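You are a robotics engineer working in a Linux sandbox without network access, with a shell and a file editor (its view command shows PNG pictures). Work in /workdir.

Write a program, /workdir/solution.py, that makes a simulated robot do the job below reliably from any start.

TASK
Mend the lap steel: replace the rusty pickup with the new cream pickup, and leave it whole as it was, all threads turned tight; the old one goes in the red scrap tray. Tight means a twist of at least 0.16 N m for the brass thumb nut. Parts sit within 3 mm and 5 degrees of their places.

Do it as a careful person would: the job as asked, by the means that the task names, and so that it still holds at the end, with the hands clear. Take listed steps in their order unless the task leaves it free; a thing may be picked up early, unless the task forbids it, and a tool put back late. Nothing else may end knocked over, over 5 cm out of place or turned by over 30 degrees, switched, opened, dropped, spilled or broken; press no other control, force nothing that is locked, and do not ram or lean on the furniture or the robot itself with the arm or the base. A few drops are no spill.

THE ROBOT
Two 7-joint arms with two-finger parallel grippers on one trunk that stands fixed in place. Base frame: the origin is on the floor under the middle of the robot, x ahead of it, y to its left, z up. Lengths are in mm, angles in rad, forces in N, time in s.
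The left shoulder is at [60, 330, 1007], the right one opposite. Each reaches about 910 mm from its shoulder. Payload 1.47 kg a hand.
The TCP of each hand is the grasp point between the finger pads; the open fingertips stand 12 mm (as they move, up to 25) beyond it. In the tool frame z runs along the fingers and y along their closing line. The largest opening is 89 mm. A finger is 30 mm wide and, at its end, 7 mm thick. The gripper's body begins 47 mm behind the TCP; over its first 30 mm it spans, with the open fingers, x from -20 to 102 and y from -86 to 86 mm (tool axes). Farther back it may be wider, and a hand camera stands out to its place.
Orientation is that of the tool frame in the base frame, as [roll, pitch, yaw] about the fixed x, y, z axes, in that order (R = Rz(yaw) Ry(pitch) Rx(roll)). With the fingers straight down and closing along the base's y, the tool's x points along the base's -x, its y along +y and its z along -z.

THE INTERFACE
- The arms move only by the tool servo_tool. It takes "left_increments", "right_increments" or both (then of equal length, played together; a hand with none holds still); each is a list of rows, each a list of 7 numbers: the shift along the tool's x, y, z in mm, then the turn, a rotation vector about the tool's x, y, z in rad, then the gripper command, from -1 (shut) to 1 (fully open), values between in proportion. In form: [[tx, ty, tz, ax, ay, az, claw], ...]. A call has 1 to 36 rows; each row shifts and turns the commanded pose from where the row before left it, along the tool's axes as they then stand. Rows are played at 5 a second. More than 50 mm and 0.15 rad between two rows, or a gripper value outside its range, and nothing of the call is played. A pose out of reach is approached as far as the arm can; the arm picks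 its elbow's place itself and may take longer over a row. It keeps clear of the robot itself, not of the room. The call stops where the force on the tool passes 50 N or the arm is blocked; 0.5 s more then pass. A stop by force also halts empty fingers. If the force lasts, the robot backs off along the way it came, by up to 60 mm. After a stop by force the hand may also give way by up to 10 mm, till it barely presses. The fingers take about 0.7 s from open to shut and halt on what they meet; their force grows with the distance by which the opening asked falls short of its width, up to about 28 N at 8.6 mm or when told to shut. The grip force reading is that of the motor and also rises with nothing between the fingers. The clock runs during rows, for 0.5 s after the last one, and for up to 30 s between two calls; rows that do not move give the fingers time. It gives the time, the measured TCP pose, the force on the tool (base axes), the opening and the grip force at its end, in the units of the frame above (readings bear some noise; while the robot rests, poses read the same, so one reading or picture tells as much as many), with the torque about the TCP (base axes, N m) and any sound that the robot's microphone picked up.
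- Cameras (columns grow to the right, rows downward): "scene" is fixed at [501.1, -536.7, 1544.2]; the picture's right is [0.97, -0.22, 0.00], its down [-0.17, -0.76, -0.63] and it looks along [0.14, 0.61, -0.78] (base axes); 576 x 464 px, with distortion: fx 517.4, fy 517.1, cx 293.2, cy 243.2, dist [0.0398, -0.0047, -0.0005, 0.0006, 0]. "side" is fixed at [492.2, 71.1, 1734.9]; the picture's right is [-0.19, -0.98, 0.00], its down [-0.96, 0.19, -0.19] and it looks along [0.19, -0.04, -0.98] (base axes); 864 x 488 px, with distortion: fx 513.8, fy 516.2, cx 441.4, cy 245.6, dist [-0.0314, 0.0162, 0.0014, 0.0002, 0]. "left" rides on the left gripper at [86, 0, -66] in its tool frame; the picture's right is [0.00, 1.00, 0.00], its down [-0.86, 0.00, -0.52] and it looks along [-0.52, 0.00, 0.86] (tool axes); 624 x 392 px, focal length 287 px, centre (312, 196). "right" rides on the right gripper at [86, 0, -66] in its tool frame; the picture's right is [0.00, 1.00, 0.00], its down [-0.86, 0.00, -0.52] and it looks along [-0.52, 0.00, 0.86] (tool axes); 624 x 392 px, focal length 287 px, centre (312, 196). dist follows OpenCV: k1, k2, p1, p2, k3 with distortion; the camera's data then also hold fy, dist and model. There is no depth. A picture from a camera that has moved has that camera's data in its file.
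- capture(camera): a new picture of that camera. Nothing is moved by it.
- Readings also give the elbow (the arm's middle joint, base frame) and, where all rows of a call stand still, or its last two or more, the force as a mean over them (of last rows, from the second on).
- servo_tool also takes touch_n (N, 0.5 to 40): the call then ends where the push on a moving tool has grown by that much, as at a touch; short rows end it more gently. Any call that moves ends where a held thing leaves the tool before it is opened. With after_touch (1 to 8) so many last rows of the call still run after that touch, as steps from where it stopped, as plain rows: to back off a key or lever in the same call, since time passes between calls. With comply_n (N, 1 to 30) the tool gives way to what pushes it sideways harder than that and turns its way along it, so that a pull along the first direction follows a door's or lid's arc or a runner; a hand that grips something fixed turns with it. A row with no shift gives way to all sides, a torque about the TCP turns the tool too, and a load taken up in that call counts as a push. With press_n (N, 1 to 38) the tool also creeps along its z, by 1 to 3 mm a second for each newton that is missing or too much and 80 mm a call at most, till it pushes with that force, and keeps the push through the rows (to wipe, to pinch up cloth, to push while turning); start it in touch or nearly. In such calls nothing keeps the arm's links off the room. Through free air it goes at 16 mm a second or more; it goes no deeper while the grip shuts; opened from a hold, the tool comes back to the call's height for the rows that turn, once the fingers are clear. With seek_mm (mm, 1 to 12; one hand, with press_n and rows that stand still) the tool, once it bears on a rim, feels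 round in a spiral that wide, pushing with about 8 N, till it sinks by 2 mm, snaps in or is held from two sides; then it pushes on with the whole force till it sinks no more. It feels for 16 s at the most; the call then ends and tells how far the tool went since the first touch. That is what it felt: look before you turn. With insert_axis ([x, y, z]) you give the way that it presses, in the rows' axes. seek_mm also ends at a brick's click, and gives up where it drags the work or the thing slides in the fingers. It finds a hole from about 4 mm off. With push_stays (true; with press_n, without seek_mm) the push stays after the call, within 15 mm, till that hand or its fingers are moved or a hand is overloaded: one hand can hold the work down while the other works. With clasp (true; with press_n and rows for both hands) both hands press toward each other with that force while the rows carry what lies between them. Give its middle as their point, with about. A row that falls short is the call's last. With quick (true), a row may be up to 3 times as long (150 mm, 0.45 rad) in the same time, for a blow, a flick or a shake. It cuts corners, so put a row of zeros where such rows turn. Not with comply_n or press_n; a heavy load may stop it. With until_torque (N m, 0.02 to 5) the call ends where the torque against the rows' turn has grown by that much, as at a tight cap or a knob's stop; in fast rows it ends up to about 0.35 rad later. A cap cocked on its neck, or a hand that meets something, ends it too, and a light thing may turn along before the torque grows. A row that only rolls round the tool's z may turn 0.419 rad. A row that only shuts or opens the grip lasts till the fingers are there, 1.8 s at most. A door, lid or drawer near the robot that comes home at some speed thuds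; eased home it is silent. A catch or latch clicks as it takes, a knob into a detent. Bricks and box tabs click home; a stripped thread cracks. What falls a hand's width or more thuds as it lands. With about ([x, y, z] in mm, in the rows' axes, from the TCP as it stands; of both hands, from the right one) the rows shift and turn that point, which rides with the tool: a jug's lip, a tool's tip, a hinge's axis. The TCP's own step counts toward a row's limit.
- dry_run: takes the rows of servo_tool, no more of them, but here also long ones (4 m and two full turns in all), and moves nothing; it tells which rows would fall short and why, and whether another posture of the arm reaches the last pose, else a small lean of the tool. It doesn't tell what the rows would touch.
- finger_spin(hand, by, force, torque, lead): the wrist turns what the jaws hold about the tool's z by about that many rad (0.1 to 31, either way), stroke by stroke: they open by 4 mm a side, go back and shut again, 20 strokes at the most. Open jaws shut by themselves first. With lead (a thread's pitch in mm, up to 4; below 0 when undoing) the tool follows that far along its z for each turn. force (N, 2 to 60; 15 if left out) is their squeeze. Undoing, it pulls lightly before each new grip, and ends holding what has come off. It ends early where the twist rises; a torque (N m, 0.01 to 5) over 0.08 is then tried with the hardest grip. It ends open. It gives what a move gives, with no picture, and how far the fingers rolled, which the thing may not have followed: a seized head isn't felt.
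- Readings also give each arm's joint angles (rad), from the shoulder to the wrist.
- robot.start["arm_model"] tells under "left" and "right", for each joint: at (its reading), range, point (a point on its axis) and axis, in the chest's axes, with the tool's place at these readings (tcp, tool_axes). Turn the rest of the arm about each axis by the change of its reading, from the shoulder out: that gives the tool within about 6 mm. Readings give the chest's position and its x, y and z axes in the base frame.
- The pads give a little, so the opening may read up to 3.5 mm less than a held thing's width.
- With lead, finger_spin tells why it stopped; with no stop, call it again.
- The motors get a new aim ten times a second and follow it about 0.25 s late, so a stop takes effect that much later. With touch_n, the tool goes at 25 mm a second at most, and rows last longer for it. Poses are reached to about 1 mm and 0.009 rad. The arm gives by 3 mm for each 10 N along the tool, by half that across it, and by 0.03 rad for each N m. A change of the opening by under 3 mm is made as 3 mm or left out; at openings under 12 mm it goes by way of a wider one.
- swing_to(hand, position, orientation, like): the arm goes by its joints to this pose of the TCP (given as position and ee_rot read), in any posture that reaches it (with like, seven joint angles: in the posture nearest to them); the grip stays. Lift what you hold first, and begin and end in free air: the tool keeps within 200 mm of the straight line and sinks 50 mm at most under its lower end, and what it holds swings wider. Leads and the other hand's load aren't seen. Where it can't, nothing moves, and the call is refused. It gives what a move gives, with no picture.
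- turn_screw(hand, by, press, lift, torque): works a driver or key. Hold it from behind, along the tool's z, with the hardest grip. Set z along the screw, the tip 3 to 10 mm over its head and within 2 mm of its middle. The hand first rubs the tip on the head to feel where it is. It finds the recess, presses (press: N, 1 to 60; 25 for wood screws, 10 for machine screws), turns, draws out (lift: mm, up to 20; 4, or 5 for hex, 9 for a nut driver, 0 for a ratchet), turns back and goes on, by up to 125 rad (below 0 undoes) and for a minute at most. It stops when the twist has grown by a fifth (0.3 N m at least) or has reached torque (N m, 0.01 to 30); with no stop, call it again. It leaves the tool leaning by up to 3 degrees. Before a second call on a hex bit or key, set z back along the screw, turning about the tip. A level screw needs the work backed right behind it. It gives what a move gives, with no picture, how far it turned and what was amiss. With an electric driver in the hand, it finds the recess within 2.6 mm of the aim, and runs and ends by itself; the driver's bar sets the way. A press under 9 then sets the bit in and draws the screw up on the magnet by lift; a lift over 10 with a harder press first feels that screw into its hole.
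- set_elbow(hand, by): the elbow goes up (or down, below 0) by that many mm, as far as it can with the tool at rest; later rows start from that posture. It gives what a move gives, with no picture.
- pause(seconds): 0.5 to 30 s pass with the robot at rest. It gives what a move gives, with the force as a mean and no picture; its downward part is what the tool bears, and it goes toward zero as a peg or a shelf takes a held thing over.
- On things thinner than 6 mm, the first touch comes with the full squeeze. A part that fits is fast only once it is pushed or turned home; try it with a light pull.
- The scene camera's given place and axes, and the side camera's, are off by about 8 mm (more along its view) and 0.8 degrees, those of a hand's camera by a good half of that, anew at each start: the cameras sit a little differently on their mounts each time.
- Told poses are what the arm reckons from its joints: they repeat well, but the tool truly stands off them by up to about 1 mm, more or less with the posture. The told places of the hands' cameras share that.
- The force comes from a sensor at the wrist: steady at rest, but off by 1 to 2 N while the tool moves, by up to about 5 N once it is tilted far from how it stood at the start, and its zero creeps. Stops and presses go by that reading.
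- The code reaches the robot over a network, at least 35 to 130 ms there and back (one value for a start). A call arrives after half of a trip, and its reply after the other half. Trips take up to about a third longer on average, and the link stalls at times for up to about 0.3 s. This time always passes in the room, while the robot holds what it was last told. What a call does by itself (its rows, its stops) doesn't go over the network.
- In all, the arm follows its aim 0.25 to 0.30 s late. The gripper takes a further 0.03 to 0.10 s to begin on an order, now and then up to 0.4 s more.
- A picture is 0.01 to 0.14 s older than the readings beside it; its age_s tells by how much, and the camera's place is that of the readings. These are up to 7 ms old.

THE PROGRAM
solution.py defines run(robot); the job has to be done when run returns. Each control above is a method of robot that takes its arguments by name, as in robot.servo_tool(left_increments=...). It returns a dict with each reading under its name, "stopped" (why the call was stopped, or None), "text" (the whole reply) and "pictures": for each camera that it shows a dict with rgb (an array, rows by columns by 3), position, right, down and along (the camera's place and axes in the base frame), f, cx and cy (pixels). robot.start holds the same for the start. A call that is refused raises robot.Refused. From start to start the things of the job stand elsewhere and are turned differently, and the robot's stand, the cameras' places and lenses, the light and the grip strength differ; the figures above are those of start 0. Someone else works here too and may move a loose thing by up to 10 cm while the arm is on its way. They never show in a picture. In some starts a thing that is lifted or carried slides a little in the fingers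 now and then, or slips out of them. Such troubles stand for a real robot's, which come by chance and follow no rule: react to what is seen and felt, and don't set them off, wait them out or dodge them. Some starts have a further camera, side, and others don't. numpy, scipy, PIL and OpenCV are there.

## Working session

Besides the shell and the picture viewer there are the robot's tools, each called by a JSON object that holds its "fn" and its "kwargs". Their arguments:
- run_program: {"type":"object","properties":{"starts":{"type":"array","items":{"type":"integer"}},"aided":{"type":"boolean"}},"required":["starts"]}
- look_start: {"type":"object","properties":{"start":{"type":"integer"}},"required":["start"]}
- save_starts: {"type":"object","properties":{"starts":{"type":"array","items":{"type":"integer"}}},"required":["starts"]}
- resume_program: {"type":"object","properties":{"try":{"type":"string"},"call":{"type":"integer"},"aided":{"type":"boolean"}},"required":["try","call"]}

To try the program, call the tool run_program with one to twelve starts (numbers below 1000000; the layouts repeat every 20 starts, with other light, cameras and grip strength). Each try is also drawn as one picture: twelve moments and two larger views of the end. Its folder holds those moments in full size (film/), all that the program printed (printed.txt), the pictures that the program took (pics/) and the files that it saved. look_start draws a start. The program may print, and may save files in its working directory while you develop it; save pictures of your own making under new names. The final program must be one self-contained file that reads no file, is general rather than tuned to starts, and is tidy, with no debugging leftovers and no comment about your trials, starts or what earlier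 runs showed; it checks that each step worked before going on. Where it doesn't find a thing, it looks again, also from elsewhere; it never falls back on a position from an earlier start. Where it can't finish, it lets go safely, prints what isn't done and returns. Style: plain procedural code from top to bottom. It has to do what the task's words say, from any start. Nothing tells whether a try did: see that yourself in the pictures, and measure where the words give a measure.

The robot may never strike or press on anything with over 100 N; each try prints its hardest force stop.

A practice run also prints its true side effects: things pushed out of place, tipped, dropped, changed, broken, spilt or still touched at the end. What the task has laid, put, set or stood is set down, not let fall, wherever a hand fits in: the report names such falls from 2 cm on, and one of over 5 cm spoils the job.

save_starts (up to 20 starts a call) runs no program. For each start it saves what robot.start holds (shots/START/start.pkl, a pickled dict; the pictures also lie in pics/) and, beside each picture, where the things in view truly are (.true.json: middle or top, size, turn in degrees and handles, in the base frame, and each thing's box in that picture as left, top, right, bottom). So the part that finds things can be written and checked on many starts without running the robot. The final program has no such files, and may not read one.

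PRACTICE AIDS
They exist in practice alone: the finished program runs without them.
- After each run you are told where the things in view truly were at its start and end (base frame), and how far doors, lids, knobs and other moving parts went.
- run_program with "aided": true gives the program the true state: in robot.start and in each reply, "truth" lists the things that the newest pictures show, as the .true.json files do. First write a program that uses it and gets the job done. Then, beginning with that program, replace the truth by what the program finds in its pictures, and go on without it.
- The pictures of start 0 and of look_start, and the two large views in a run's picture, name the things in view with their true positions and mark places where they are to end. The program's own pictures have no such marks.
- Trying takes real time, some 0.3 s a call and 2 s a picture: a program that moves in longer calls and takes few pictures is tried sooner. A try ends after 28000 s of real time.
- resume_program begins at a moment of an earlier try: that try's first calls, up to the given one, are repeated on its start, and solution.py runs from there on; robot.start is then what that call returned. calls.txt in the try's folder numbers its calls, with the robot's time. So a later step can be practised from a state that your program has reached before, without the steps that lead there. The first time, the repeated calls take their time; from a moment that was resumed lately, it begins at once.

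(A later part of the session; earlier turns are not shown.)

```bash
cd /workdir; cat src/a_models.py src/b_vision.py
```

```text
"""Swaps the lap steel's rusty pickup for the cream one.

Nut off, hand rest off, old pickup into the tray; then new pickup, hand rest and nut on again.
Things are found by their colour and placed exactly by laying a model's edges on the picture of a
hand camera. Poses are 4 x 4 matrices in the base frame; lengths are in mm, angles in rad.
"""
from contextlib import suppress
from functools import cache
from itertools import product
from types import SimpleNamespace

import cv2
import numpy as np
from scipy.optimize import least_squares
from scipy.spatial import ConvexHull
from scipy.spatial.transform import Rotation

TABLE = 740.0
UP = np.array([0.0, 0.0, 1.0])


class Setback(Exception):
    """A step did not work and may be tried again."""


# ---------------------------------------------------------------- frames

def frame(place=(0, 0, 0), turn=(0, 0, 0)):
    """A pose from a place and a rotation (matrix or rotation vector)."""
    pose = np.eye(4)
    pose[:3, :3] = turn if np.ndim(turn) == 2 else Rotation.from_rotvec(turn).as_matrix()
    pose[:3, 3] = place
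    return pose


def inverse(pose):
    return np.linalg.inv(pose)


def apply(pose, points):
    return np.asarray(points) @ pose[:3, :3].T + pose[:3, 3]


def raised(pose, height):
    return frame(height * UP) @ pose


def rotation_vector(pose):
    return Rotation.from_matrix(pose[:3, :3]).as_rotvec()


def distance(a, b):
    return np.linalg.norm(a[:3, 3] - b[:3, 3])


def angle_between(a, b):
    return np.linalg.norm(rotation_vector(inverse(a) @ b))


def heading(pose):
    return np.arctan2(pose[1, 0], pose[0, 0])


def roll_of(pose):
    """The part of a rotation that goes round z."""
    return np.arctan2(pose[1, 0] - pose[0, 1], pose[0, 0] + pose[1, 1])


def tilt(pose):
    return np.arccos(np.clip(pose[2, 2], -1, 1))


def wrap(angle, period=2 * np.pi):
    return (angle + period / 2) % period - period / 2


# ---------------------------------------------------------------- the things
# A shape is a list of (convex solid, material), lowest first; a solid is an array of its corners.
# Edges within one material are not looked for, nor are those of material 0, which only hides.

def block(x0, x1, y0, y1, z0, z1, corner=0.0, bevel=0.0):
    """A box with rounded upright edges and bevelled level ones."""
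    arc = np.linspace(0, np.pi / 2, 7)
    points = []
    for inset, rise in ((bevel, 0), (0.3 * bevel, 0.3 * bevel), (0, bevel)):
        radius = max(corner - inset, 0)
        points += [(x + sx * (radius * np.cos(a) - radius - inset), y + sy * (radius * np.sin(a) - radius - inset), z)
                   for x, sx in ((x0, -1), (x1, 1)) for y, sy in ((y0, -1), (y1, 1))
                   for z in (z0 + rise, z1 - rise) for a in arc]
    return np.unique(np.round(points, 3), axis=0)


def disc(x, y, radius, z0, z1):
    return block(x - radius, x + radius, y - radius, y + radius, z0, z1, radius)


def body_piece(stations):
    """A stretch of the guitar's body, from (place along it, half width) pairs."""
    return np.array([(side * (half - inset), y - inset * (y > 100), z) for y, half in stations
                     for side in (-1, 1) for z, inset in ((0, 1.5), (-1.5, 0), (-40, 0), (-42, 2))])


def sheet_piece(profile):
    """A stretch of the hand rest's bent sheet, from (place along it, height) pairs."""
    return np.array([(x, y, z) for x, z in profile for y in (-18.1, 18.1)])


STRINGS = 10.5 * (np.arange(6) - 2.5)
BOUT = ((-100, 69.1), (-55, 80.9), (-40, 84.5), (-25, 86.4), (55, 86.4), (66, 85), (80, 81.4), (92, 76.3),
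        (102, 68.9), (109, 59.5), (113.6, 45), (115.1, 22.5))
NECK = ((-100, 69.1), (-140, 57.9), (-170, 53.3), (-200, 50), (-280, 44.5), (-400, 38.6), (-540, 38), (-678, 42))
BEND = np.array([(39 + r * np.cos(a), 16 + r * np.sin(a)) for a in np.linspace(0, np.pi / 2, 5) for r in (7, 9)])

# The guitar's origin is the middle of the pocket's mouth, with y toward the bridge.
GUITAR = ([(body_piece(BOUT), 1)]
          + [(body_piece(NECK[n:n + 2]), 1) for n in range(len(NECK) - 1)]
          + [(block(-29.3 + n / 4, 29.3 - n / 4, -155.7 - 95 * n, -60.7 - 95 * n, 0, 2.6), 2) for n in range(5)]
          + [(block(-36.9, 36.9, 46, 88.1, 0, 2.4), 3)]
          + [(disc(x, 74.1, 1.65, 2.4, 2.4), 4) for x in STRINGS]
          + [(block(-38, 38, 40, 50, 0, 15), 0)]
          + [(disc(x, 0, 3, 0, 10), 0) for x in (-64, 64)]
          + [(disc(x, 62, 9.6, 0, 12), 5) for x in (-61.1, 61.1)])
# The other origins are the middles of the things' feet, with x along their length.
PICKUP = [(block(-36.1, 36.1, -12.2, 12.2, 0, 22.2, 4.1, 2.6), 1)] + [(disc(x, 0, 2.4, 22.7, 22.7), 2) for x in STRINGS]
REST = ([(block(46, 75.3, -18.1, 18.1, 0, 2, 4) * (side, 1, 1), 1) for side in (-1, 1)]
        + [(disc(x, 0, 3, 2, 2), 2) for x in (-64, 64)]
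        + [(sheet_piece(profile) * (side, 1, 1), 1) for side in (-1, 1)
           for profile in (((46, 0), (48, 0), (46, 16), (48, 16)), BEND)]
        + [(sheet_piece(((-40, 23), (-40, 25), (40, 23), (40, 25))), 1)])
NUT = [(disc(0, 0, 9.1, 0, 3.4), 1), (disc(0, 0, 5, 3.4, 27), 1), (disc(0, 0, 12.1, 27, 37.1), 1)]
TRAY = [(np.vstack([block(-68, 68, -48, 48, 0, 0, 7), block(-70, 70, -50, 50, 26, 31, 8.5, 2.4)]), 1)]
TRAY_WALLS = [wall * (side, side, 1) for side in (-1, 1)
              for wall in (block(66, 70, -50, 50, 0, 31), block(-70, 70, 46, 50, 0, 31))]
POCKET_MOUTH, POCKET_DEPTH = block(-37, 37, -13, 13, 0, 0), 10


def skin(pieces, count):
    """Points spread evenly over the faces of convex solids, and their normals, each as long as its share of area."""
    hulls = [ConvexHull(piece) for piece in pieces if np.linalg.matrix_rank(piece - piece[0], 0.01) == 3]
    triangles = np.vstack([hull.points[hull.simplices] for hull in hulls])
    normals = np.vstack([hull.equations[:, :3] for hull in hulls])
    areas = np.linalg.norm(np.cross(triangles[:, 1] - triangles[:, 0], triangles[:, 2] - triangles[:, 0]), axis=1) / 2
    picks = np.searchsorted(np.cumsum(areas), (np.arange(count) + 0.5) * areas.sum() / count)
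    shares = np.random.default_rng(0).dirichlet((1, 1, 1), count)
    return (triangles[picks] * shares[..., None]).sum(1), normals[picks] * areas.sum() / count


# A colour is log(red / green) and log(green / blue), less those of the table's top, and their spreads.
TEAL, WOOD = (0, 0, 0.17, 0.2), (0.88, 0.38, 0.22, 0.2)
# A part is held by its width, with the TCP at one of its holds above its foot. It rights itself from a tilt up
# to steady; on its side it lies rolled by side. Its pinches are the other ways to take it: the closing axis, the
# width there and the point between the pads.
PICKUP_WAYS = dict(shape=PICKUP, period=np.pi, width=24, holds=[36.5], seat=frame(-POCKET_DEPTH * UP),
                   steady=0.45, side=np.pi / 2,
                   pinches=[((1, 0, 0), 72, (0, 0, 11))]
                   + [(axis, width, (x, 0, 11)) for axis, width in (((0, 1, 0), 24), (UP, 22)) for x in (-20, 0, 20)])
THINGS = {
    "guitar": SimpleNamespace(shape=GUITAR, colour=WOOD, period=2 * np.pi),
    "tray": SimpleNamespace(shape=TRAY, colour=(1.3, 0.08, 0.45, 0.15), period=np.pi),
    "old pickup": SimpleNamespace(colour=(0.9, 0.45, 0.3, 0.28), **PICKUP_WAYS),
    "new pickup": SimpleNamespace(colour=(0.48, 0.25, 0.14, 0.14), **PICKUP_WAYS),
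    "hand rest": SimpleNamespace(shape=REST, colour=(0.43, 0.04, 0.14, 0.11), period=np.pi, width=36, holds=[33, 39],
                                 seat=frame(), steady=0.2, side=np.pi / 2,
                                 pinches=[((0, 1, 0), 36, (x, 0, 21)) for x in (-30, 0, 30)]),
    "nut": SimpleNamespace(shape=NUT, colour=(0.62, 0.7, 0.28, 0.3), period=0, width=24, holds=[49.5],
                           seat=frame((-64, 0, 2)), steady=0.08, side=1.47,
                           pinches=[(UP, 37, (0, 0, 18.5))]
                           + [((np.cos(a), np.sin(a), 0), width, (0, 0, z))
                              for width, z in ((24, 31), (19, 2)) for a in np.arange(16) * np.pi / 16]),
}
PARTS = ("old pickup", "new pickup", "hand rest", "nut")


def solids(name, pose=np.eye(4)):
    pieces = TRAY_WALLS if name == "tray" else [solid for solid, _ in THINGS[name].shape]
    return [apply(pose, piece) for piece in pieces]


@cache
def own_corners(name):
    return np.vstack(solids(name))


def corners(name, pose=np.eye(4)):
    return apply(pose, own_corners(name))


def middle(name, pose=np.eye(4)):
    points = corners(name)
    return apply(pose, (points.min(0) + points.max(0)) / 2)


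def rolled(name, pose, angle):
    """The pose turned about the thing's own x, through its middle."""
    return pose @ frame(middle(name), (angle, 0, 0)) @ frame(-middle(name))


def twin(name, pose, like):
    """The same pose of a symmetric thing, turned about its own z to be nearest to another pose."""
    between, period = inverse(pose) @ like, THINGS[name].period
    turn = roll_of(between)
    return pose @ frame(turn=(turn - wrap(turn, period) if period else turn) * UP)


# ---------------------------------------------------------------- pictures

def fingertip(opening):
    """How far the fingers reach beyond the TCP."""
    return 24.5 - 12.5 * (opening / 89) ** 3


def finger_solids(opening, margin=0.0):
    tip, gap = fingertip(opening) + margin, opening / 2 - 0.7 * margin
    pieces = (block(-15 - margin, 15 + margin, gap, gap + 7.5 + 1.7 * margin, -20, tip),
              block(-15, 15, gap, gap + 15, -20, tip - 8),
              block(-18, 18, gap, gap + 21, -45, tip - 24), block(-18, 18, gap + 10, 80, -55, tip - 60))
    return [piece * (1, side, 1) for piece in pieces for side in (-1, 1)]


def make_view(picture):
    """A picture as lightness and colour against the table's top, with its camera's pose as it is told."""
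    rgb, f, cx, cy = (picture[key] for key in ("rgb", "f", "cx", "cy"))
    if "dist" in picture:
        lens = np.array([[f, 0, cx], [0, picture.get("fy", f), cy], [0, 0, 1]])
        ideal = np.array([[f, 0, cx], [0, f, cy], [0, 0, 1]])
        rgb = cv2.undistort(rgb, lens, np.array(picture["dist"], float), None, ideal)
    logs = np.log(cv2.GaussianBlur(rgb.astype(np.float32), (0, 0), 0.7) + 6)
    colour = np.dstack([logs.mean(2), logs[..., 0] - logs[..., 1], logs[..., 1] - logs[..., 2]])
    top = colour[(colour[..., 1] < -0.2) & (colour[..., 0] > 3.6)]
    colour -= np.median(top, axis=0) if len(top) > 500 else np.float32([4.5, -0.41, 0])
    told = frame(picture["position"], np.array([picture[key] for key in ("right", "down", "along")]).T)
    return SimpleNamespace(colour=colour, f=f, centre=np.array([cx, cy]), told=told, camera=told,
                           blind=np.zeros(rgb.shape[:2], np.uint8))


def project(view, points, camera=None):
    seen = apply(inverse(view.camera if camera is None else camera), points)
    return seen[..., :2] / np.maximum(seen[..., 2:], 1) * view.f + view.centre


def fill_hull(canvas, pixels, value):
    """Fills the convex hull of the pixels and gives the indices of its corners."""
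    hull = cv2.convexHull(pixels.astype(np.float32), returnPoints=False).ravel()
    cv2.fillConvexPoly(canvas, np.round(pixels[hull] * 16).astype(np.int32), value, shift=4)
    return hull


def paint(canvas, view, solid, value):
    if apply(inverse(view.camera), solid)[:, 2].min() > 15:
        return fill_hull(canvas, project(view, solid), value)
    return None


def sample(image, pixels, outside=0, method=cv2.INTER_LINEAR):
    return cv2.remap(image, pixels.astype(np.float32), None, method, borderValue=(outside,) * 4)


def likeness(view, colour):
    """From 0 to 1 for each pixel: how well it matches the colour."""
    away = (((view.colour[..., 1:] - np.float32(colour[:2])) / np.float32(colour[2:])) ** 2).sum(2)
    return 1 / (1 + away ** 2)


def render(shape, pose, view):
    """For each pixel the number of the solid that it shows (255: hidden), and the solids' outlines."""
    layer = np.zeros_like(view.blind)
    eye = apply(inverse(pose), view.camera[:3, 3])
    hulls = []
    for n, (solid, _) in enumerate(shape):
        turned_away = np.ptp(solid[:, 2]) == 0 and eye[2] - solid[0, 2] < 0.3 * np.linalg.norm(eye - solid[0])
        hulls.append(None if turned_away else paint(layer, view, apply(pose, solid), n + 1))
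    return np.maximum(layer, view.blind), hulls


def material_table(shape):
    return np.array([0] + [material for _, material in shape] + [0] * (255 - len(shape)))


def edge_points(shape, pose, view):
    """Points along those edges of a shape that the view should show, their normals and materials."""
    layer, hulls = render(shape, pose, view)
    material_of = material_table(shape)
    found = [np.zeros((0, 6))]
    for n, ((solid, material), hull) in enumerate(zip(shape, hulls)):
        if hull is None or not material:
            continue
        ring = solid[np.append(hull, hull[0])]
        sides = np.diff(project(view, apply(pose, ring)), axis=0)
        lengths = np.linalg.norm(sides, axis=1) + 1e-9
        ends = np.append(0, np.cumsum(lengths))
        at = np.arange(1e-10, min(ends[-1], 6000), 3.0)
        side = np.searchsorted(ends, at) - 1
        points = ring[side] + (ring[side + 1] - ring[side]) * ((at - ends[side]) / lengths[side])[:, None]
        normals = sides[side][:, ::-1] * (1, -1) / lengths[side, None]
        lines = project(view, apply(pose, points))[:, None] + normals[:, None] * np.array([[-3], [0], [2], [4]])
        across = sample(layer, lines, 255, cv2.INTER_NEAREST)
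        on, beyond = across[:, 1], across[:, 2]
        keep = (across.max(1) < 255) & (beyond <= n) & (material_of[beyond] != material)
        keep &= (on <= n + 1) | (material_of[on] == material)
        found.append(np.c_[points, normals, np.full(len(at), material)][keep])
    found = np.vstack(found)
    return found[:, :3], found[:, 3:5], found[:, 5]


def edge_strength(view, pixels, normals, reach):
    """How strongly the picture changes along each normal, in half-pixel steps out to the reach."""
    steps = np.arange(-2 * reach - 2, 2 * reach + 3) / 2
    lines = pixels[:, None] + normals[:, None] * steps[:, None]
    along = normals[:, None, ::-1] * (1, -1)
    profile = sum(sample(view.colour, lines + k * along, np.nan) for k in (-1, 0, 1)) / 3
    change = (profile[:, 4:] - profile[:, :-4]) * np.float32([0.5, 1, 0.7])
    return np.nan_to_num(np.linalg.norm(change, axis=2))


def nearest_edges(view, pixels, normals, width):
    """For each point, how many pixels along its normal a strong near edge lies, and its strength."""
    strength = edge_strength(view, pixels, normals, 5)
    before, middle, after = strength[:, :-2], strength[:, 1:-1], strength[:, 2:]
    at = np.arange(-9, 10) / 2
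    merit = middle * ((middle >= before) & (middle > after)) * np.exp(-0.5 * (at / width) ** 2)
    best = np.arange(len(pixels)), merit.argmax(1)
    fraction = (after - before)[best] / (2 * (2 * middle - before - after)[best] + 1e-6)
    return at[best[1]] + np.clip(fraction, -1, 1) / 2, middle[best]


def nudged(pose, axes, change):
    """The pose shifted along the given axes and turned round them."""
    turn = Rotation.from_rotvec(axes @ change[3:]).as_matrix()
    return frame(pose[:3, 3] + axes @ change[:3], turn @ pose[:3, :3])


def fit(shape, guess, views, slack, axes):
    """Lays a shape's edges on the pictures'. slack is how far off the guess may be along and round the axes.

    Two rounds of random trials get near; three of robust least squares finish. The support is the
    share of the shape's visible edges that the pictures bear out.
    """
    slack = np.asarray(slack, float) + 1e-6
    change = np.zeros(6)
    dice = np.random.default_rng(0)
    for spread, width in ((1, 2.5), (0.3, 1.2), (0, 2.5), (0, 1.5), (0, 1.2)):
        pose = nudged(guess, axes, change * slack)
        shifted = [nudged(guess, axes, (change + unit / 100) * slack) for unit in np.eye(6)]
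        seen = []
        for view in views:
            points, normals, materials = edge_points(shape, pose, view)
            pixels = project(view, apply(pose, points))
            moves = np.array([project(view, apply(other, points)) for other in shifted]) - pixels
            if len(points):
                seen.append((view, pixels, normals, points, materials, 100 * (moves * normals).sum(2).T))
        if sum(len(item[1]) for item in seen) < 20:
            return SimpleNamespace(pose=guess, support=0.0, merit=0.0)
        pixels, normals, points, materials, slopes = (np.concatenate(column) for column in list(zip(*seen))[1:])
        if spread:
            reach = int(min(70, 4 + 2.5 * spread * np.linalg.norm(slopes, axis=1).max()))
            strength = np.vstack([edge_strength(*item[:3], reach) for item in seen])
            strength = cv2.GaussianBlur(strength / (strength + 0.15), (0, 0), 2 * width, sigmaY=0.01)
            trials = dice.normal(size=(3000, 6)) * spread * dice.uniform(0, 1, (3000, 1)) ** 0.3
            columns = np.clip(np.round(2 * (slopes @ trials.T + reach)).astype(int), 0, 4 * reach)
            change = change + trials[np.take_along_axis(strength, columns, 1).mean(0).argmax()]
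            continue
        offset, strength = np.hstack([nearest_edges(*item[:3], width) for item in seen])
        swell = 0.4 * (materials[:, None] == np.unique(materials))  # blur widens or narrows each material
        system = np.c_[slopes, swell]
        prior = np.append(change, np.zeros(swell.shape[1]))
        step = np.zeros(len(prior))
        for _ in range(8):
            weight = strength ** 2 / (strength ** 2 + 0.01) / (1 + ((offset - system @ step) / (0.4 * width)) ** 2)
            step = np.linalg.solve(system.T @ (system * weight[:, None]) + np.eye(len(prior)),
                                   system.T @ (weight * offset) - prior)
        change = change + step[:6]
    good = (abs(offset - system @ step) < 1) & (strength > 0.07)
    targets = pixels + normals * (offset - swell @ step[6:])[:, None]
    return SimpleNamespace(pose=nudged(guess, axes, change * slack), support=good.mean(),
                           merit=good.sum() - (~good).sum(), marks=good[materials == 2],
                           points=points[good], normals=normals[good], targets=targets[good])


def colour_share(name, shape, pose, view):
    """How well the thing's place in the picture shows the thing's colour."""
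    inside = material_table(shape)[render(shape, pose, view)[0]] == 1
    return likeness(view, THINGS[name].colour)[inside].mean() if inside.any() else 0.0


# ---------------------------------------------------------------- the table from above

CELL = 3.0
PLAN = np.dstack(np.meshgrid(np.arange(380, 1100, CELL), np.arange(-900, 1000, CELL)))


def cell_of(points):
    return (np.asarray(points)[..., :2] - PLAN[0, 0]) / CELL


def from_above(view, image, height):
    """An image of this view as it would lie on a level plane; 0 where the camera does not see."""
    pixels = project(view, np.dstack([PLAN, np.full(PLAN.shape[:2], height)]))
    return sample(image * (view.blind == 0), np.clip(pixels, -10, 10000))


def spot(name, view):
    """Where the thing's colour and outline stand out most on the table: how much (up to 2), and the pose."""
    thing, points = THINGS[name], corners(name)
    level = frame((TABLE - points[:, 2].min()) * UP)
    height = TABLE + 0.65 * np.ptp(points[:, 2])
    contrast = from_above(view, likeness(view, thing.colour) - likeness(view, TEAL), height)
    radius = int(np.linalg.norm(points[:, :2], axis=1).max() / CELL) + 6
    best = 0.0, level
    for yaw in np.arange(0, thing.period or 0.01, min(0.17, 8 / radius)):
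        pose = frame(turn=yaw * UP) @ level
        layer = np.zeros((2 * radius + 1,) * 2, np.uint8)
        for solid, material in thing.shape:
            fill_hull(layer, apply(pose, solid)[:, :2] / CELL + radius, 1 if material == 1 or name != "guitar" else 2)
        ring = cv2.dilate(layer, np.ones((11, 11))).astype(bool) & ~cv2.dilate(layer, np.ones((3, 3))).astype(bool)
        stencil = (layer == 1) / (layer == 1).sum() - ring / ring.sum()
        _, score, _, (column, row) = cv2.minMaxLoc(cv2.filter2D(contrast, -1, stencil, borderType=cv2.BORDER_CONSTANT))
        if score > best[0]:
            best = score, frame((*PLAN[row, column], 0)) @ pose
    return best
```

```bash
cd /workdir; cat src/c_arms.py src/d_seeing.py
```

```text
# ---------------------------------------------------------------- the arms

HANDS = ("left", "right")
HANG = frame(turn=np.diag([1.0, -1.0, -1.0]))  # fingers down, camera on the +x side
HAND_BODY = [block(-20, 30, -86, 86, -77, -47), block(30, 102, -40, 40, -100, -47), disc(0, 0, 48, -250, -90)]
TRAVEL_HEIGHT = TABLE + 135
OPEN = 89
EASY_POSTURE = [0, 0.3, 0, 1.8, 0, 1.1, 0]  # elbow up and forward, no joint near its stop


def begin(robot):
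    """All that the program keeps track of."""
    job = SimpleNamespace(robot=robot, reading=robot.start, arms={}, worker=None, places={}, lost=set(), doubted=set(),
                          seated={"old pickup", "hand rest", "nut"}, bare=np.zeros(PLAN.shape[:2], bool))
    for hand in HANDS:
        shoulder = np.add(robot.start["chest position"], robot.start["arm_model"][hand]["point"][0])
        job.arms[hand] = SimpleNamespace(shoulder=shoulder, aim=tool_pose(job, hand), opening=OPEN,
                                         camera_readings=[], mount=np.eye(4), held=None, grip=None, width=0)
    return job


def tool_pose(job, hand):
    return frame(job.reading[hand + "_position"], Rotation.from_euler("xyz", job.reading[hand + "_ee_rot"]).as_matrix())


def camera_on_tool(job, hand):
    """The hand camera's told pose in the tool's frame: a mean, since one reading of the tool is coarse."""
    return np.mean(job.arms[hand].camera_readings, axis=0)


def outward(job, hand, place):
    """The direction from the shoulder to a place."""
    x, y = place[:2] - job.arms[hand].shoulder[:2]
    return np.arctan2(y, x)


def nearest_hands(job, place):
    return sorted(HANDS, key=lambda hand: np.linalg.norm(place - job.arms[hand].shoulder))


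def within_reach(job, hand, pose):
    """The wrist lies 247 mm behind the TCP and 76 mm aside; the arm must not be quite stretched."""
    wrist = apply(pose, (0, 0, -247)) - job.arms[hand].shoulder
    along = wrist @ pose[:3, 2]
    return np.hypot(along, np.linalg.norm(wrist - along * pose[:3, 2]) - 76) < 634


def is_easy(job, hand, pose):
    """Whether the arm reaches a pose without straightening its wrist or winding it up."""
    facing_out = frame(turn=-outward(job, hand, pose[:3, 3]) * UP) @ pose
    return within_reach(job, hand, pose) and facing_out[0, 2] < 0.45 and abs(roll_of(facing_out @ HANG)) < 2.4


def height_map(job, without=None):
    heights = np.full(PLAN.shape[:2], TABLE, np.float32)
    known = [solid for name, pose in job.places.items() if name != without for solid in solids(name, pose)]
    for solid in sorted(known, key=lambda solid: solid[:, 2].max()):
        fill_hull(heights, cell_of(solid), float(solid[:, 2].max()))
    return heights


def headroom(heights, points):
    """How far the points could sink before one of them met something."""
    return (points[:, 2] - sample(heights, cell_of(points)[None], TABLE, cv2.INTER_NEAREST)[0]).min()


@cache
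def hand_points(opening):
    """Points all over a hand, in the tool's frame."""
    fingers = finger_solids(opening)
    return np.vstack([*fingers, skin(fingers[:4], 1200)[0], skin(fingers[4:], 400)[0], skin(HAND_BODY, 700)[0]])


def way_between(job, hand, start, goal, step):
    """The poses along a straight move that rolls the wrist the way it has room."""
    turn = inverse(start) @ goal
    roll = roll_of(turn)
    if abs(roll) > 0.3:
        joints = job.reading[hand + "_joint angles"]
        wound = (joints[4] + joints[6]) * (-1 if hand == "left" else 1)
        wound += outward(job, hand, goal[:3, 3]) - outward(job, hand, start[:3, 3])
        roll = wrap(wound + roll) - wound
    lean = rotation_vector(turn @ frame(turn=-roll * UP))
    shift = goal[:3, 3] - start[:3, 3]
    count = int(max(np.linalg.norm(shift) / step, (abs(roll) + np.linalg.norm(lean)) / 0.14)) + 1
    return [frame(share * shift) @ start @ frame(turn=share * lean) @ frame(turn=share * roll * UP)
            for share in np.linspace(0, 1, count + 1)[1:]]


def is_holding(job, hand, width):
    return job.reading[hand + "_gripper_force"] > 8 and abs(job.reading[hand + "_opening"] - width) < 5


def follow(job, hand, poses, opening=None, **options):
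    """Moves the tool through these poses. With a touch asked for, tells whether it ended so."""
    arm = job.arms[hand]
    arm.opening = arm.opening if opening is None else opening
    steps = [inverse(a) @ b for a, b in zip([arm.aim, *poses], poses)]
    rows = [[*step[:3, 3].tolist(), *rotation_vector(step).tolist(), 2 * arm.opening / OPEN - 1] for step in steps]
    for first in range(0, len(rows), 36):
        job.reading = job.robot.servo_tool(**{hand + "_increments": rows[first:first + 36]}, **options)
        if job.reading["stopped"]:
            break
    stopped, reached, goal = job.reading["stopped"], tool_pose(job, hand), poses[-1]
    aim, way = goal, (goal - arm.aim)[:3, 3]
    if stopped and way.any():
        aim = frame(way * ((reached - goal)[:3, 3] @ way) / (way @ way)) @ goal
    # The robot keeps its commanded pose between calls, and a reading is only a coarse sample of it.
    close = distance(aim, reached) < 2.5 and angle_between(aim, reached) < 0.025
    error = np.append((reached - aim)[:3, 3], rotation_vector(reached @ inverse(aim)))
    arm.aim = nudged(aim, np.eye(3), 0.3 * error) if close else reached
    if arm.held:
        name = arm.held
        job.places[name] = reached @ inverse(arm.grip)
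        if not is_holding(job, hand, arm.width):
            arm.held = None
            job.lost.add(name)
            raise Setback(f"the {name} slipped from the fingers")
    if stopped and "touch_n" in options:
        return True
    if stopped or distance(goal, reached) > 8 or angle_between(goal, reached) > 0.08:
        raise Setback(f"the {hand} arm did not get there ({stopped or 'it fell short'})")
    return False


def move(job, hand, goal, opening=None, step=40, **options):
    return follow(job, hand, way_between(job, hand, job.arms[hand].aim, goal, step), opening, **options)


def set_jaws(job, hand, opening):
    follow(job, hand, [job.arms[hand].aim] * 5, opening)


def spin(job, hand, **options):
    """Lets the robot turn the nut stroke by stroke; gives its reason for stopping early."""
    job.reading = job.robot.finger_spin(hand=hand, force=25, **options)
    arm = job.arms[hand]
    arm.aim = tool_pose(job, hand)
    arm.opening = 0 if is_holding(job, hand, THINGS["nut"].width) else job.reading[hand + "_opening"]
    return job.reading["stopped"]


def go_over(job, hand, goal, opening):
    """Up, across and down; straight there if the goal is close by."""
    start = job.arms[hand].aim
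    if np.linalg.norm((goal - start)[:2, 3]) > 12 or angle_between(start, goal) > 0.2:
        if start[2, 3] < TRAVEL_HEIGHT - 3:
            move(job, hand, raised(start, TRAVEL_HEIGHT - start[2, 3]), step=20)
        if goal[2, 3] < TRAVEL_HEIGHT - 3:
            move(job, hand, raised(goal, TRAVEL_HEIGHT - goal[2, 3]), opening, step=30)
    move(job, hand, goal, opening, step=30)


def is_wound_up(job, hand):
    """Whether the shoulder or the wrist has turned over, so that a joint may soon be at its stop."""
    return np.abs(job.reading[hand + "_joint angles"])[[0, 2, 4]].max() > 1.7


def go_home(job, hand):
    """Takes an empty hand out of the way, to its own side; going by the joints unwinds the arm."""
    arm = job.arms[hand]
    home = frame(arm.shoulder * (1, 1.55, 1) + (500, 0, 0)) @ HANG
    if distance(arm.aim, home) < 20 and not is_wound_up(job, hand):
        return
    with suppress(Setback):
        move(job, hand, raised(arm.aim, max(0, TRAVEL_HEIGHT + 60 - arm.aim[2, 3])), step=20)
    with suppress(job.robot.Refused):
        job.reading = job.robot.swing_to(hand=hand, position=home[:3, 3].tolist(), orientation=[np.pi, 0, 0],
                                         like=EASY_POSTURE)
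        arm.aim = tool_pose(job, hand)
    move(job, hand, home, OPEN)


def travel(job, hand, goal, opening=OPEN):
    """Takes an empty hand to a pose, over all that is on the table."""
    go_home(job, HANDS[hand == "left"])
    if is_wound_up(job, hand):
        go_home(job, hand)
    go_over(job, hand, goal, opening)


def low_way(job, hand, pose, clearance):
    """The tool's poses that take the held part to above a pose, low over what is there, so that it cannot fall far."""
    arm = job.arms[hand]
    heights = np.maximum(height_map(job, arm.held), TABLE + 31)  # the tray may have been moved into the way
    heights = cv2.dilate(heights, np.ones((3, 3)))
    part = solids(arm.held, inverse(arm.grip))
    load = np.vstack([hand_points(arm.width), skin(part, 800)[0], *part])
    way = [arm.aim, *way_between(job, hand, arm.aim, pose @ arm.grip, 10)]
    floors = [tool[2, 3] - headroom(heights, apply(tool, load)) for tool in way]
    poses = [arm.aim]
    for n, tool in enumerate(way):
        height = max(floors[max(n - 1, 0):n + 2]) + clearance
        poses += way_between(job, hand, poses[-1], raised(tool, height - tool[2, 3]), 13)
    return poses[1:]


def outlook(job, hand, place, reach, aside=0.0, lean=0.0):
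    """A tool pose whose camera sees a place from so far; aside turns it from facing the shoulder."""
    away = outward(job, hand, place)
    seen_at = apply(camera_on_tool(job, hand), (0, -0.09 * reach, reach))
    for lean in np.arange(lean, 1.0, 0.06):
        leaning = frame(place, lean * np.array([np.sin(away), -np.cos(away), 0]))
        pose = leaning @ frame(turn=(away + aside) * UP) @ HANG @ frame(-seen_at)
        if within_reach(job, hand, pose):
            break
    return pose


# ---------------------------------------------------------------- finding things

NEAR = (3, 3, 0.8, 0.002, 0.002, 0.03)
ROUGH = (12, 12, 3, 0.003, 0.003, 0.1)
FLAT = (3, 3, 2, 0.01, 0.01, 0.1)
ASKEW = (3, 3, 3, 0.1, 0.1, 0.1)


def look(job, camera):
    """A new view. That of a hand's camera also knows the tool's pose, and is blind behind the fingers."""
    view = make_view(job.robot.capture(camera=camera)["pictures"][camera])
    if camera in HANDS:
        arm = job.arms[camera]
        arm.camera_readings.append(inverse(tool_pose(job, camera)) @ view.told)
        view.camera, view.tool = view.told @ arm.mount, view.told @ inverse(camera_on_tool(job, camera))
        for solid in finger_solids(job.reading[camera + "_opening"], 1.5):
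            paint(view.blind, view, apply(view.tool, solid), 255)
    return view


def look_at(job, hand, place, reach, aside=0.0, lean=0.0):
    pose = outlook(job, hand, place, reach, aside, lean)
    travel(job, hand, raised(pose, max(0, 20 - headroom(height_map(job), apply(pose, hand_points(OPEN))))))
    return look(job, hand)


def look_wide(job, hand, place):
    return look_at(job, hand, place, 400, lean=0.45)


def look_round(job, hand, place):
    """Three close views of a place, from different sides."""
    return [look_at(job, hand, place, *stand) for stand in ((190, 1.35, 0), (215, 0, 0.35), (190, -1.35, 0))]


def note_bare_table(job, view):
    """Brings the map of bare table up to date wherever no known thing is in the way."""
    known = view.blind.copy()
    for name, pose in job.places.items():
        for solid in solids(name, pose):
            paint(known, view, solid, 255)
    seen = from_above(view, np.float32(cv2.dilate(known, np.ones((11, 11))) == 0), TABLE) > 0.99
    seen &= np.linalg.norm(PLAN - view.camera[:2, 3], axis=2) < 1.6 * (view.camera[2, 3] - TABLE)
    teal = cv2.medianBlur(from_above(view, likeness(view, TEAL), TABLE), 3) > 0.3
    job.bare[seen] = teal[seen]


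def note_place(job, name, pose):
    job.places[name] = pose
    job.lost.discard(name)
    if name == "guitar":
        for part in job.seated:
            job.places[part] = pose @ THINGS[part].seat


def note_lost(job, name):
    job.lost.add(name)
    job.seated.discard(name)


def off_seat(job, name, pose):
    """How far a part is from its place on the guitar: sideways, up and in angle."""
    seat = job.places["guitar"] @ THINGS[name].seat
    off = inverse(seat) @ twin(name, pose, seat)
    return np.linalg.norm(off[:2, 3]), off[2, 3], angle_between(off, np.eye(4))


def unhidden(job, name, pose, view):
    """The view made blind wherever something else may stand in front of a thing."""
    blind, top = view.blind.copy(), corners(name, pose)[:, 2].max() if name != "guitar" else 0
    for other in set(job.places) - {name} - job.lost:
        place = job.places[other]
        centre, eye = apply(inverse(place), (middle(name, pose), view.camera[:3, 3]))
        taller = other in PARTS and corners(other, place)[:, 2].max() > top
        for solid in solids(other):
            nearest = np.clip(centre, solid.min(0), solid.max(0))
            if taller or (name in PARTS and other not in PARTS and (eye - nearest) @ (nearest - centre) > 0):
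                paint(blind, view, apply(place, solid), 255)
    return SimpleNamespace(**{**vars(view), "blind": blind})


def outline_only(view):
    """The view with all that is red made even, so that the tray's inner rim is not taken for its outer one."""
    return SimpleNamespace(**{**vars(view), "colour": np.minimum(view.colour * np.float32([0, 1, 0.5]), 0.9)})


def is_in_pocket(job, name, pose):
    return THINGS[name].shape is PICKUP and np.linalg.norm(middle(name, pose) - job.places["guitar"][:3, 3]) < 12


def proud_of_pocket(job, pose):
    """A pickup's shape, less what the pocket hides of it."""
    floor = (-np.inf, -np.inf, job.places["guitar"][2, 3])
    return [(apply(inverse(pose), np.maximum(apply(pose, PICKUP[0][0]), floor)), 1), *PICKUP[1:]]


def match(job, name, views, guess, slack, axes=np.eye(3)):
    """Fits a thing near a guess; gives the fit if its edges and its colour are there, and a pickup's poles."""
    pocketed = is_in_pocket(job, name, guess)
    shape = proud_of_pocket(job, guess) if pocketed else THINGS[name].shape
    views = [unhidden(job, name, guess, view) for view in views]
    found = fit(shape, guess, [outline_only(view) for view in views] if name == "tray" else views, slack, axes)
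    if found.support < 0.6 or (THINGS[name].shape is PICKUP and len(found.marks) > 10 and found.marks.mean() < 0.45):
        return None
    if pocketed and corners(name, found.pose)[:, 2].min() < job.places["guitar"][2, 3] - POCKET_DEPTH - 2.5:
        return None  # that is the rim of the empty pocket
    return found if np.mean([colour_share(name, shape, found.pose, view) for view in views]) > 0.3 else None


def best_of(fits):
    return max(filter(None, fits), key=lambda found: found.merit, default=None)


def match_any_roll(job, name, views, guess):
    """A pickup's long faces look alike: fits the roll whose poles show, or else the next one that hides them."""
    fits = [match(job, name, views, rolled(name, guess, n * np.pi / 2), FLAT) for n in range(4)]
    return max(filter(None, fits), key=lambda found: found.marks.sum() * (len(found.marks) > 10), default=None)


def see(job, name, view):
    """Finds a thing where it should be, or else standing on the table nearby; notes its pose."""
    if name in job.lost:
        found = None
    elif THINGS[name].shape is PICKUP and tilt(job.places[name]) > 1:
        found = match_any_roll(job, name, [view], job.places[name])
    else:
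        found = match(job, name, [view], job.places[name], NEAR)
    if found is None or found.support < 0.75:
        score, pose = spot(name, view)
        found = best_of([found, match(job, name, [view], pose, ROUGH) if score > 0.4 else None])
    if found is None:
        note_lost(job, name)
        raise Setback(f"the {name} is not where it was")
    note_place(job, name, found.pose)


def see_in_hand(job, hand, view):
    """Measures how the held part sits between the fingers; tells whether that worked."""
    arm = job.arms[hand]
    guess, axes = view.tool @ inverse(arm.grip), view.tool[:3, :3]
    sunk = match(job, arm.held, [view], guess, (0.7, 1, 4, 0.01, 0.02, 0.01), axes)
    slid = match(job, arm.held, [view], guess, (6, 1, 6, 0.015, 0.2, 0.015), axes)
    found = sunk if sunk and (not slid or sunk.support > slid.support - 0.08) else slid
    if found:
        job.places[arm.held] = found.pose
        arm.grip = inverse(found.pose) @ view.tool
    return bool(found)


def regions(job, name, view):
    """A number for each pixel by what it should show: 0 table, 1 wood, 254 a border or the room, 255 a finger."""
    guitar = job.places["guitar"]
    rows, columns = np.nonzero(job.bare)
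    table = PLAN[rows, columns][cv2.convexHull(np.c_[columns, rows], returnPoints=False).ravel()]
    rays = np.dstack([(np.dstack(np.meshgrid(*map(np.arange, view.blind.shape[::-1]))) - view.centre) / view.f,
                      np.ones(view.blind.shape)]) @ view.camera[:3, :3].T
    ground = view.camera[:3, 3] + rays * (TABLE - view.camera[2, 3]) / np.minimum(rays[..., 2:], -0.1)
    top = np.zeros(PLAN.shape[:2], np.uint8)
    fill_hull(top, cell_of(table), 1)
    on_table = sample(cv2.erode(top, np.ones((3, 3))), cell_of(ground), 0, cv2.INTER_NEAREST) > 0
    numbers = np.where(on_table & (apply(inverse(guitar), ground)[..., 0] < 110), 0, 254).astype(np.uint8)
    for solid, material in GUITAR + [(POCKET_MOUTH, 6 if name == "old pickup" else 1)]:
        paint(numbers, view, apply(guitar, solid), material or 3)
    for number, other in enumerate(set(job.places) - {name, "guitar"} - job.lost, 7):
        for solid in solids(other, job.places[other]):
            paint(numbers, view, solid, number)
    numbers[cv2.morphologyEx(numbers, cv2.MORPH_GRADIENT, np.ones((7, 7))) > 0] = 254
    return np.maximum(numbers, view.blind)


def evidence(job, name, view):
    """From -1 to 1 for each pixel: whether it looks more like the part than like what should be there."""
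    numbers = regions(job, name, view)
    like = likeness(view, THINGS[name].colour)
    signs = np.minimum(2 * like - 1, 0) * (numbers == 254)
    for number in np.unique(numbers[numbers < 254]):
        inside = numbers == number
        signs[inside] = (like - likeness(view, (*np.median(view.colour[inside], axis=0)[1:], 0.22, 0.22)))[inside]
    wood = numbers == 1
    if name == "old pickup" and wood.any():  # rust has the colour of wood, but is mottled
        light = view.colour[..., 0]
        smooth = cv2.GaussianBlur(light * wood, (0, 0), 3) / cv2.GaussianBlur(wood + 1e-6, (0, 0), 3)
        mottle = cv2.medianBlur(np.uint8(np.minimum(abs(light - smooth) * wood * 1000, 255)), 7)[wood]
        signs[wood] = 2 * np.clip((mottle - np.median(mottle) - 4) / 20, 0, 1) * np.minimum(3 * like[wood], 1) - 1
    return np.float32(signs)


def covered(views, maps, surface, turns, places):
    """For many poses at once: the evidence that the part's outline takes in, in square mm."""
    points, normals = surface
    total = np.zeros(len(places))
    for view, image in zip(views, maps):
        seen = (view.camera[:3, :3].T @ turns).astype(np.float32)
        at = seen @ points.T + np.float32(apply(inverse(view.camera), places))[..., None]
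        depth = np.maximum(at[:, 2], 20)
        area = np.maximum(-(at * (seen @ normals.T)).sum(1), 0) / depth ** 3
        pixels = (at[:, :2] / depth[:, None]).transpose(0, 2, 1) * view.f + np.float32(view.centre)
        total += (area * sample(image, pixels)).sum(1) * (view.camera[2, 3] - TABLE) ** 2
    return total / len(views)


def scatter(views, maps, count, dice):
    """Random points above the table that lie on the evidence in one of the views."""
    odds = np.array([np.maximum(cv2.blur(image, (7, 7)), 0) ** 2 for image in maps], float) + 1e-12
    which, rows, columns = np.unravel_index(dice.choice(odds.size, count, p=odds.ravel() / odds.sum()), odds.shape)
    cameras = np.array([view.camera for view in views])[which]
    rays = np.c_[(np.c_[columns, rows] - views[0].centre) / views[0].f, np.ones(count)]
    rays = (cameras[:, :3, :3] @ rays[..., None])[..., 0]
    return cameras[:, :3, 3] + rays * (dice.uniform(TABLE, TABLE + 70, (count, 1)) - cameras[:, 2:3, 3]) / rays[:, 2:]


def hunt(job, name, views, maps, lie=None):
    """The likeliest poses of a part: random ones, each then improved by trials.

    With a lie, the part rests flat, rolled by that angle about its x; without one it may lean anyhow.
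    """
    dice, count = np.random.default_rng(0), 12000
    centre, heights = middle(name), height_map(job, name)
    surface = np.float32(skin([solid - centre for solid in solids(name)], 240))
    depth = centre[2] - corners(name, rolled(name, np.eye(4), lie or 0))[:, 2].min()
    freedom = np.array([6, 6, 6, 0.25, 0.25, 0.25] if lie is None else [6, 6, 0, 0, 0, 0.25])
    turns = Rotation.from_rotvec(dice.uniform(-np.pi, np.pi, (count, 1)) * UP) * Rotation.from_rotvec(
        dice.normal(size=(count, 3)) * dice.choice((0.5, 2), (count, 1)) if lie is None else (lie, 0, 0))
    places = scatter(views, maps, count, dice) - turns.apply(dice.choice(surface[0], count)) / 2
    for number, spread in enumerate(np.geomspace(1, 0.1, 24)):
        if lie is not None:
            places[:, 2] = sample(heights, cell_of(places)[None], TABLE, cv2.INTER_NEAREST)[0] + depth
        scores = covered(views, maps, surface, turns.as_matrix(), places)
        winners = np.arange(0, len(scores), 8) + scores.reshape(-1, 8).argmax(1)
        winners = winners[np.argsort(-scores[winners])[:300 - 10 * number]]
        best = [frame(places[n], turns[n].as_matrix()) @ frame(-centre) for n in winners[:70] if scores[n] > 40]
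        jumps = dice.normal(size=(8 * len(winners), 6)) * spread * freedom
        jumps[::8] = 0
        turns = Rotation.from_rotvec(jumps[:, 3:]) * turns[winners.repeat(8)]
        places = np.clip(places[winners.repeat(8)] + jumps[:, :3], (-2000, -2000, TABLE + 8), (2000, 2000, TABLE + 85))
    poses = []
    for pose in best:
        if all(distance(pose, other) > 8 or angle_between(twin(name, pose, other), other) > 0.3 for other in poses):
            poses.append(pose)
    return poses


def pin_down(job, name, views):
    """The pose of a part, however it lies, from close views; None if it does not show there."""
    maps, side = [evidence(job, name, view) for view in views], THINGS[name].side
    flat = [pose for lie in (0, side, -side, np.pi) for pose in hunt(job, name, views, maps, lie)[:2]]
    askew = hunt(job, name, views, maps)[:5] + [job.places["guitar"] @ THINGS[name].seat]
    askew += [rolled(name, askew[0], n * np.pi / 2) for n in (1, 2, 3)]  # an outline hardly tells which side is up
    if THINGS[name].shape is PICKUP:  # it may lie in the pocket on any side, or wedged on an edge
        sunk = job.places["guitar"] @ THINGS[name].seat
        askew += [raised(rolled(name, sunk, n * np.pi / 4), 5 * (n % 2)) for n in range(1, 8)]
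    if name in job.places:  # it may have fallen straight down
        last = job.places[name]
        askew.append(raised(last, -headroom(height_map(job, name), corners(name, last))))
    flat = best_of(match(job, name, views, guess, FLAT) for guess in flat)
    askew = best_of(match(job, name, views, guess, ASKEW) for guess in askew)
    found = flat if flat and (not askew or flat.merit > 0.9 * askew.merit) else askew
    if found and THINGS[name].shape is PICKUP:
        found = match_any_roll(job, name, views, found.pose) or found
    return found and found.pose


def lookouts(job, name):
    """One view after another: over the thing's last place, from the fixed cameras, then along the table."""
    if name in job.places:
        place = np.append(job.places[name][:2, 3], TABLE)
        yield look_wide(job, nearest_hands(job, place)[0], place)
    for hand in HANDS:
        go_home(job, hand)
    for camera in job.robot.start["pictures"]:
        if camera not in HANDS:
            yield look(job, camera)
    for y in (100, 400, -200, -500):
        place = np.array([640, y, TABLE])
        yield look_wide(job, nearest_hands(job, place)[0], place)


def leads(job, name):
    """The places worth a close look for a thing, one after another."""
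    if name in PARTS and name in job.places:
        yield job.places[name]
    for view in lookouts(job, name):
        if name in PARTS:
            yield from hunt(job, name, [view], [evidence(job, name, view)])[:1]
        else:
            score, guess = spot(name, view)
            yield from [guess] if score > 0.4 else []


def search(job, name):
    """Looks for a thing that is not where it was, and makes sure of it from close by."""
    if name in job.places and name not in job.lost:
        return
    note_lost(job, name)
    for guess in leads(job, name):
        place = middle(name, guess) if name in PARTS else guess[:3, 3]
        hand = nearest_hands(job, place)[0]
        with suppress(Setback):
            if name not in PARTS:
                return see(job, name, look_at(job, hand, place, 340, lean=0.2))
            pose = pin_down(job, name, look_round(job, hand, place))
            if pose is not None:
                return note_place(job, name, pose)
    job.lost.add("guitar")  # a part is told from its background, and that may have moved
    raise Setback(f"the {name} is nowhere to be seen")


def solve_mount(views, fits, height, weight):
    """How the camera sits on its mount, and the pose of a level thing, from fits of it in several views."""
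    guess = frame((*fits[0].pose[:2, 3], height), heading(fits[0].pose) * UP)
    spread = np.array([5, 5, 5, 0.008, 0.008, 0.008, 30, 30, 0.3, 0.0005, 0.0005, 0.2] + [0.4] * 3 * len(views))

    def unpack(values):
        values = values * spread
        return frame(values[:3], values[3:6]), nudged(guess, np.eye(3), values[6:12]), values[12:].reshape(-1, 3)

    def misses(values):
        mount, pose, arm_errors = unpack(values)
        terms = [values]
        for view, found, error in zip(views, fits, arm_errors):
            pixels = project(view, apply(pose, found.points) + error, view.told @ mount)
            terms.append(((pixels - found.targets) * found.normals).sum(1) * weight / np.sqrt(len(pixels)))
        return np.concatenate(terms)

    result = least_squares(misses, np.zeros(len(spread)))
    if result.cost > weight ** 2 * len(views):
        raise Setback("the views do not agree")
    return unpack(result.x)[:2]


def calibrate(job, hand, name, height, weight):
    """Looks at a thing from three sides to learn both its pose and how the hand's camera sits."""
    search(job, name)
    wide = look_wide(job, hand, job.places[name][:3, 3])
    see(job, name, wide)
    views = look_round(job, hand, job.places[name][:3, 3])
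    fits = [match(job, name, [view], job.places[name], (6, 6, 5, 0.01, 0.01, 0.02)) for view in views]
    if not all(fits):
        raise Setback(f"the {name} is not where it was")
    job.arms[hand].mount, pose = solve_mount(views, fits, height, weight)
    note_place(job, name, pose)
    wide.camera = wide.told @ job.arms[hand].mount
    note_bare_table(job, wide)


def survey(job):
    """Finds the guitar, the tray and the new pickup, and calibrates both hands' cameras."""
    views = {camera: look(job, camera) for camera in job.robot.start["pictures"]}
    for name in {"guitar", "tray", "new pickup"} - set(job.places):
        score, pose = max((spot(name, view) for view in views.values()), key=lambda item: item[0])
        if score > 0.5:
            note_place(job, name, pose)
    for hand in HANDS:
        note_bare_table(job, views[hand])
        go_home(job, hand)
    search(job, "guitar")
    job.worker, helper = nearest_hands(job, job.places["guitar"][:3, 3])
    calibrate(job, helper, "tray", TABLE, weight=4)
    calibrate(job, job.worker, "guitar", TABLE + 42, weight=10)
```

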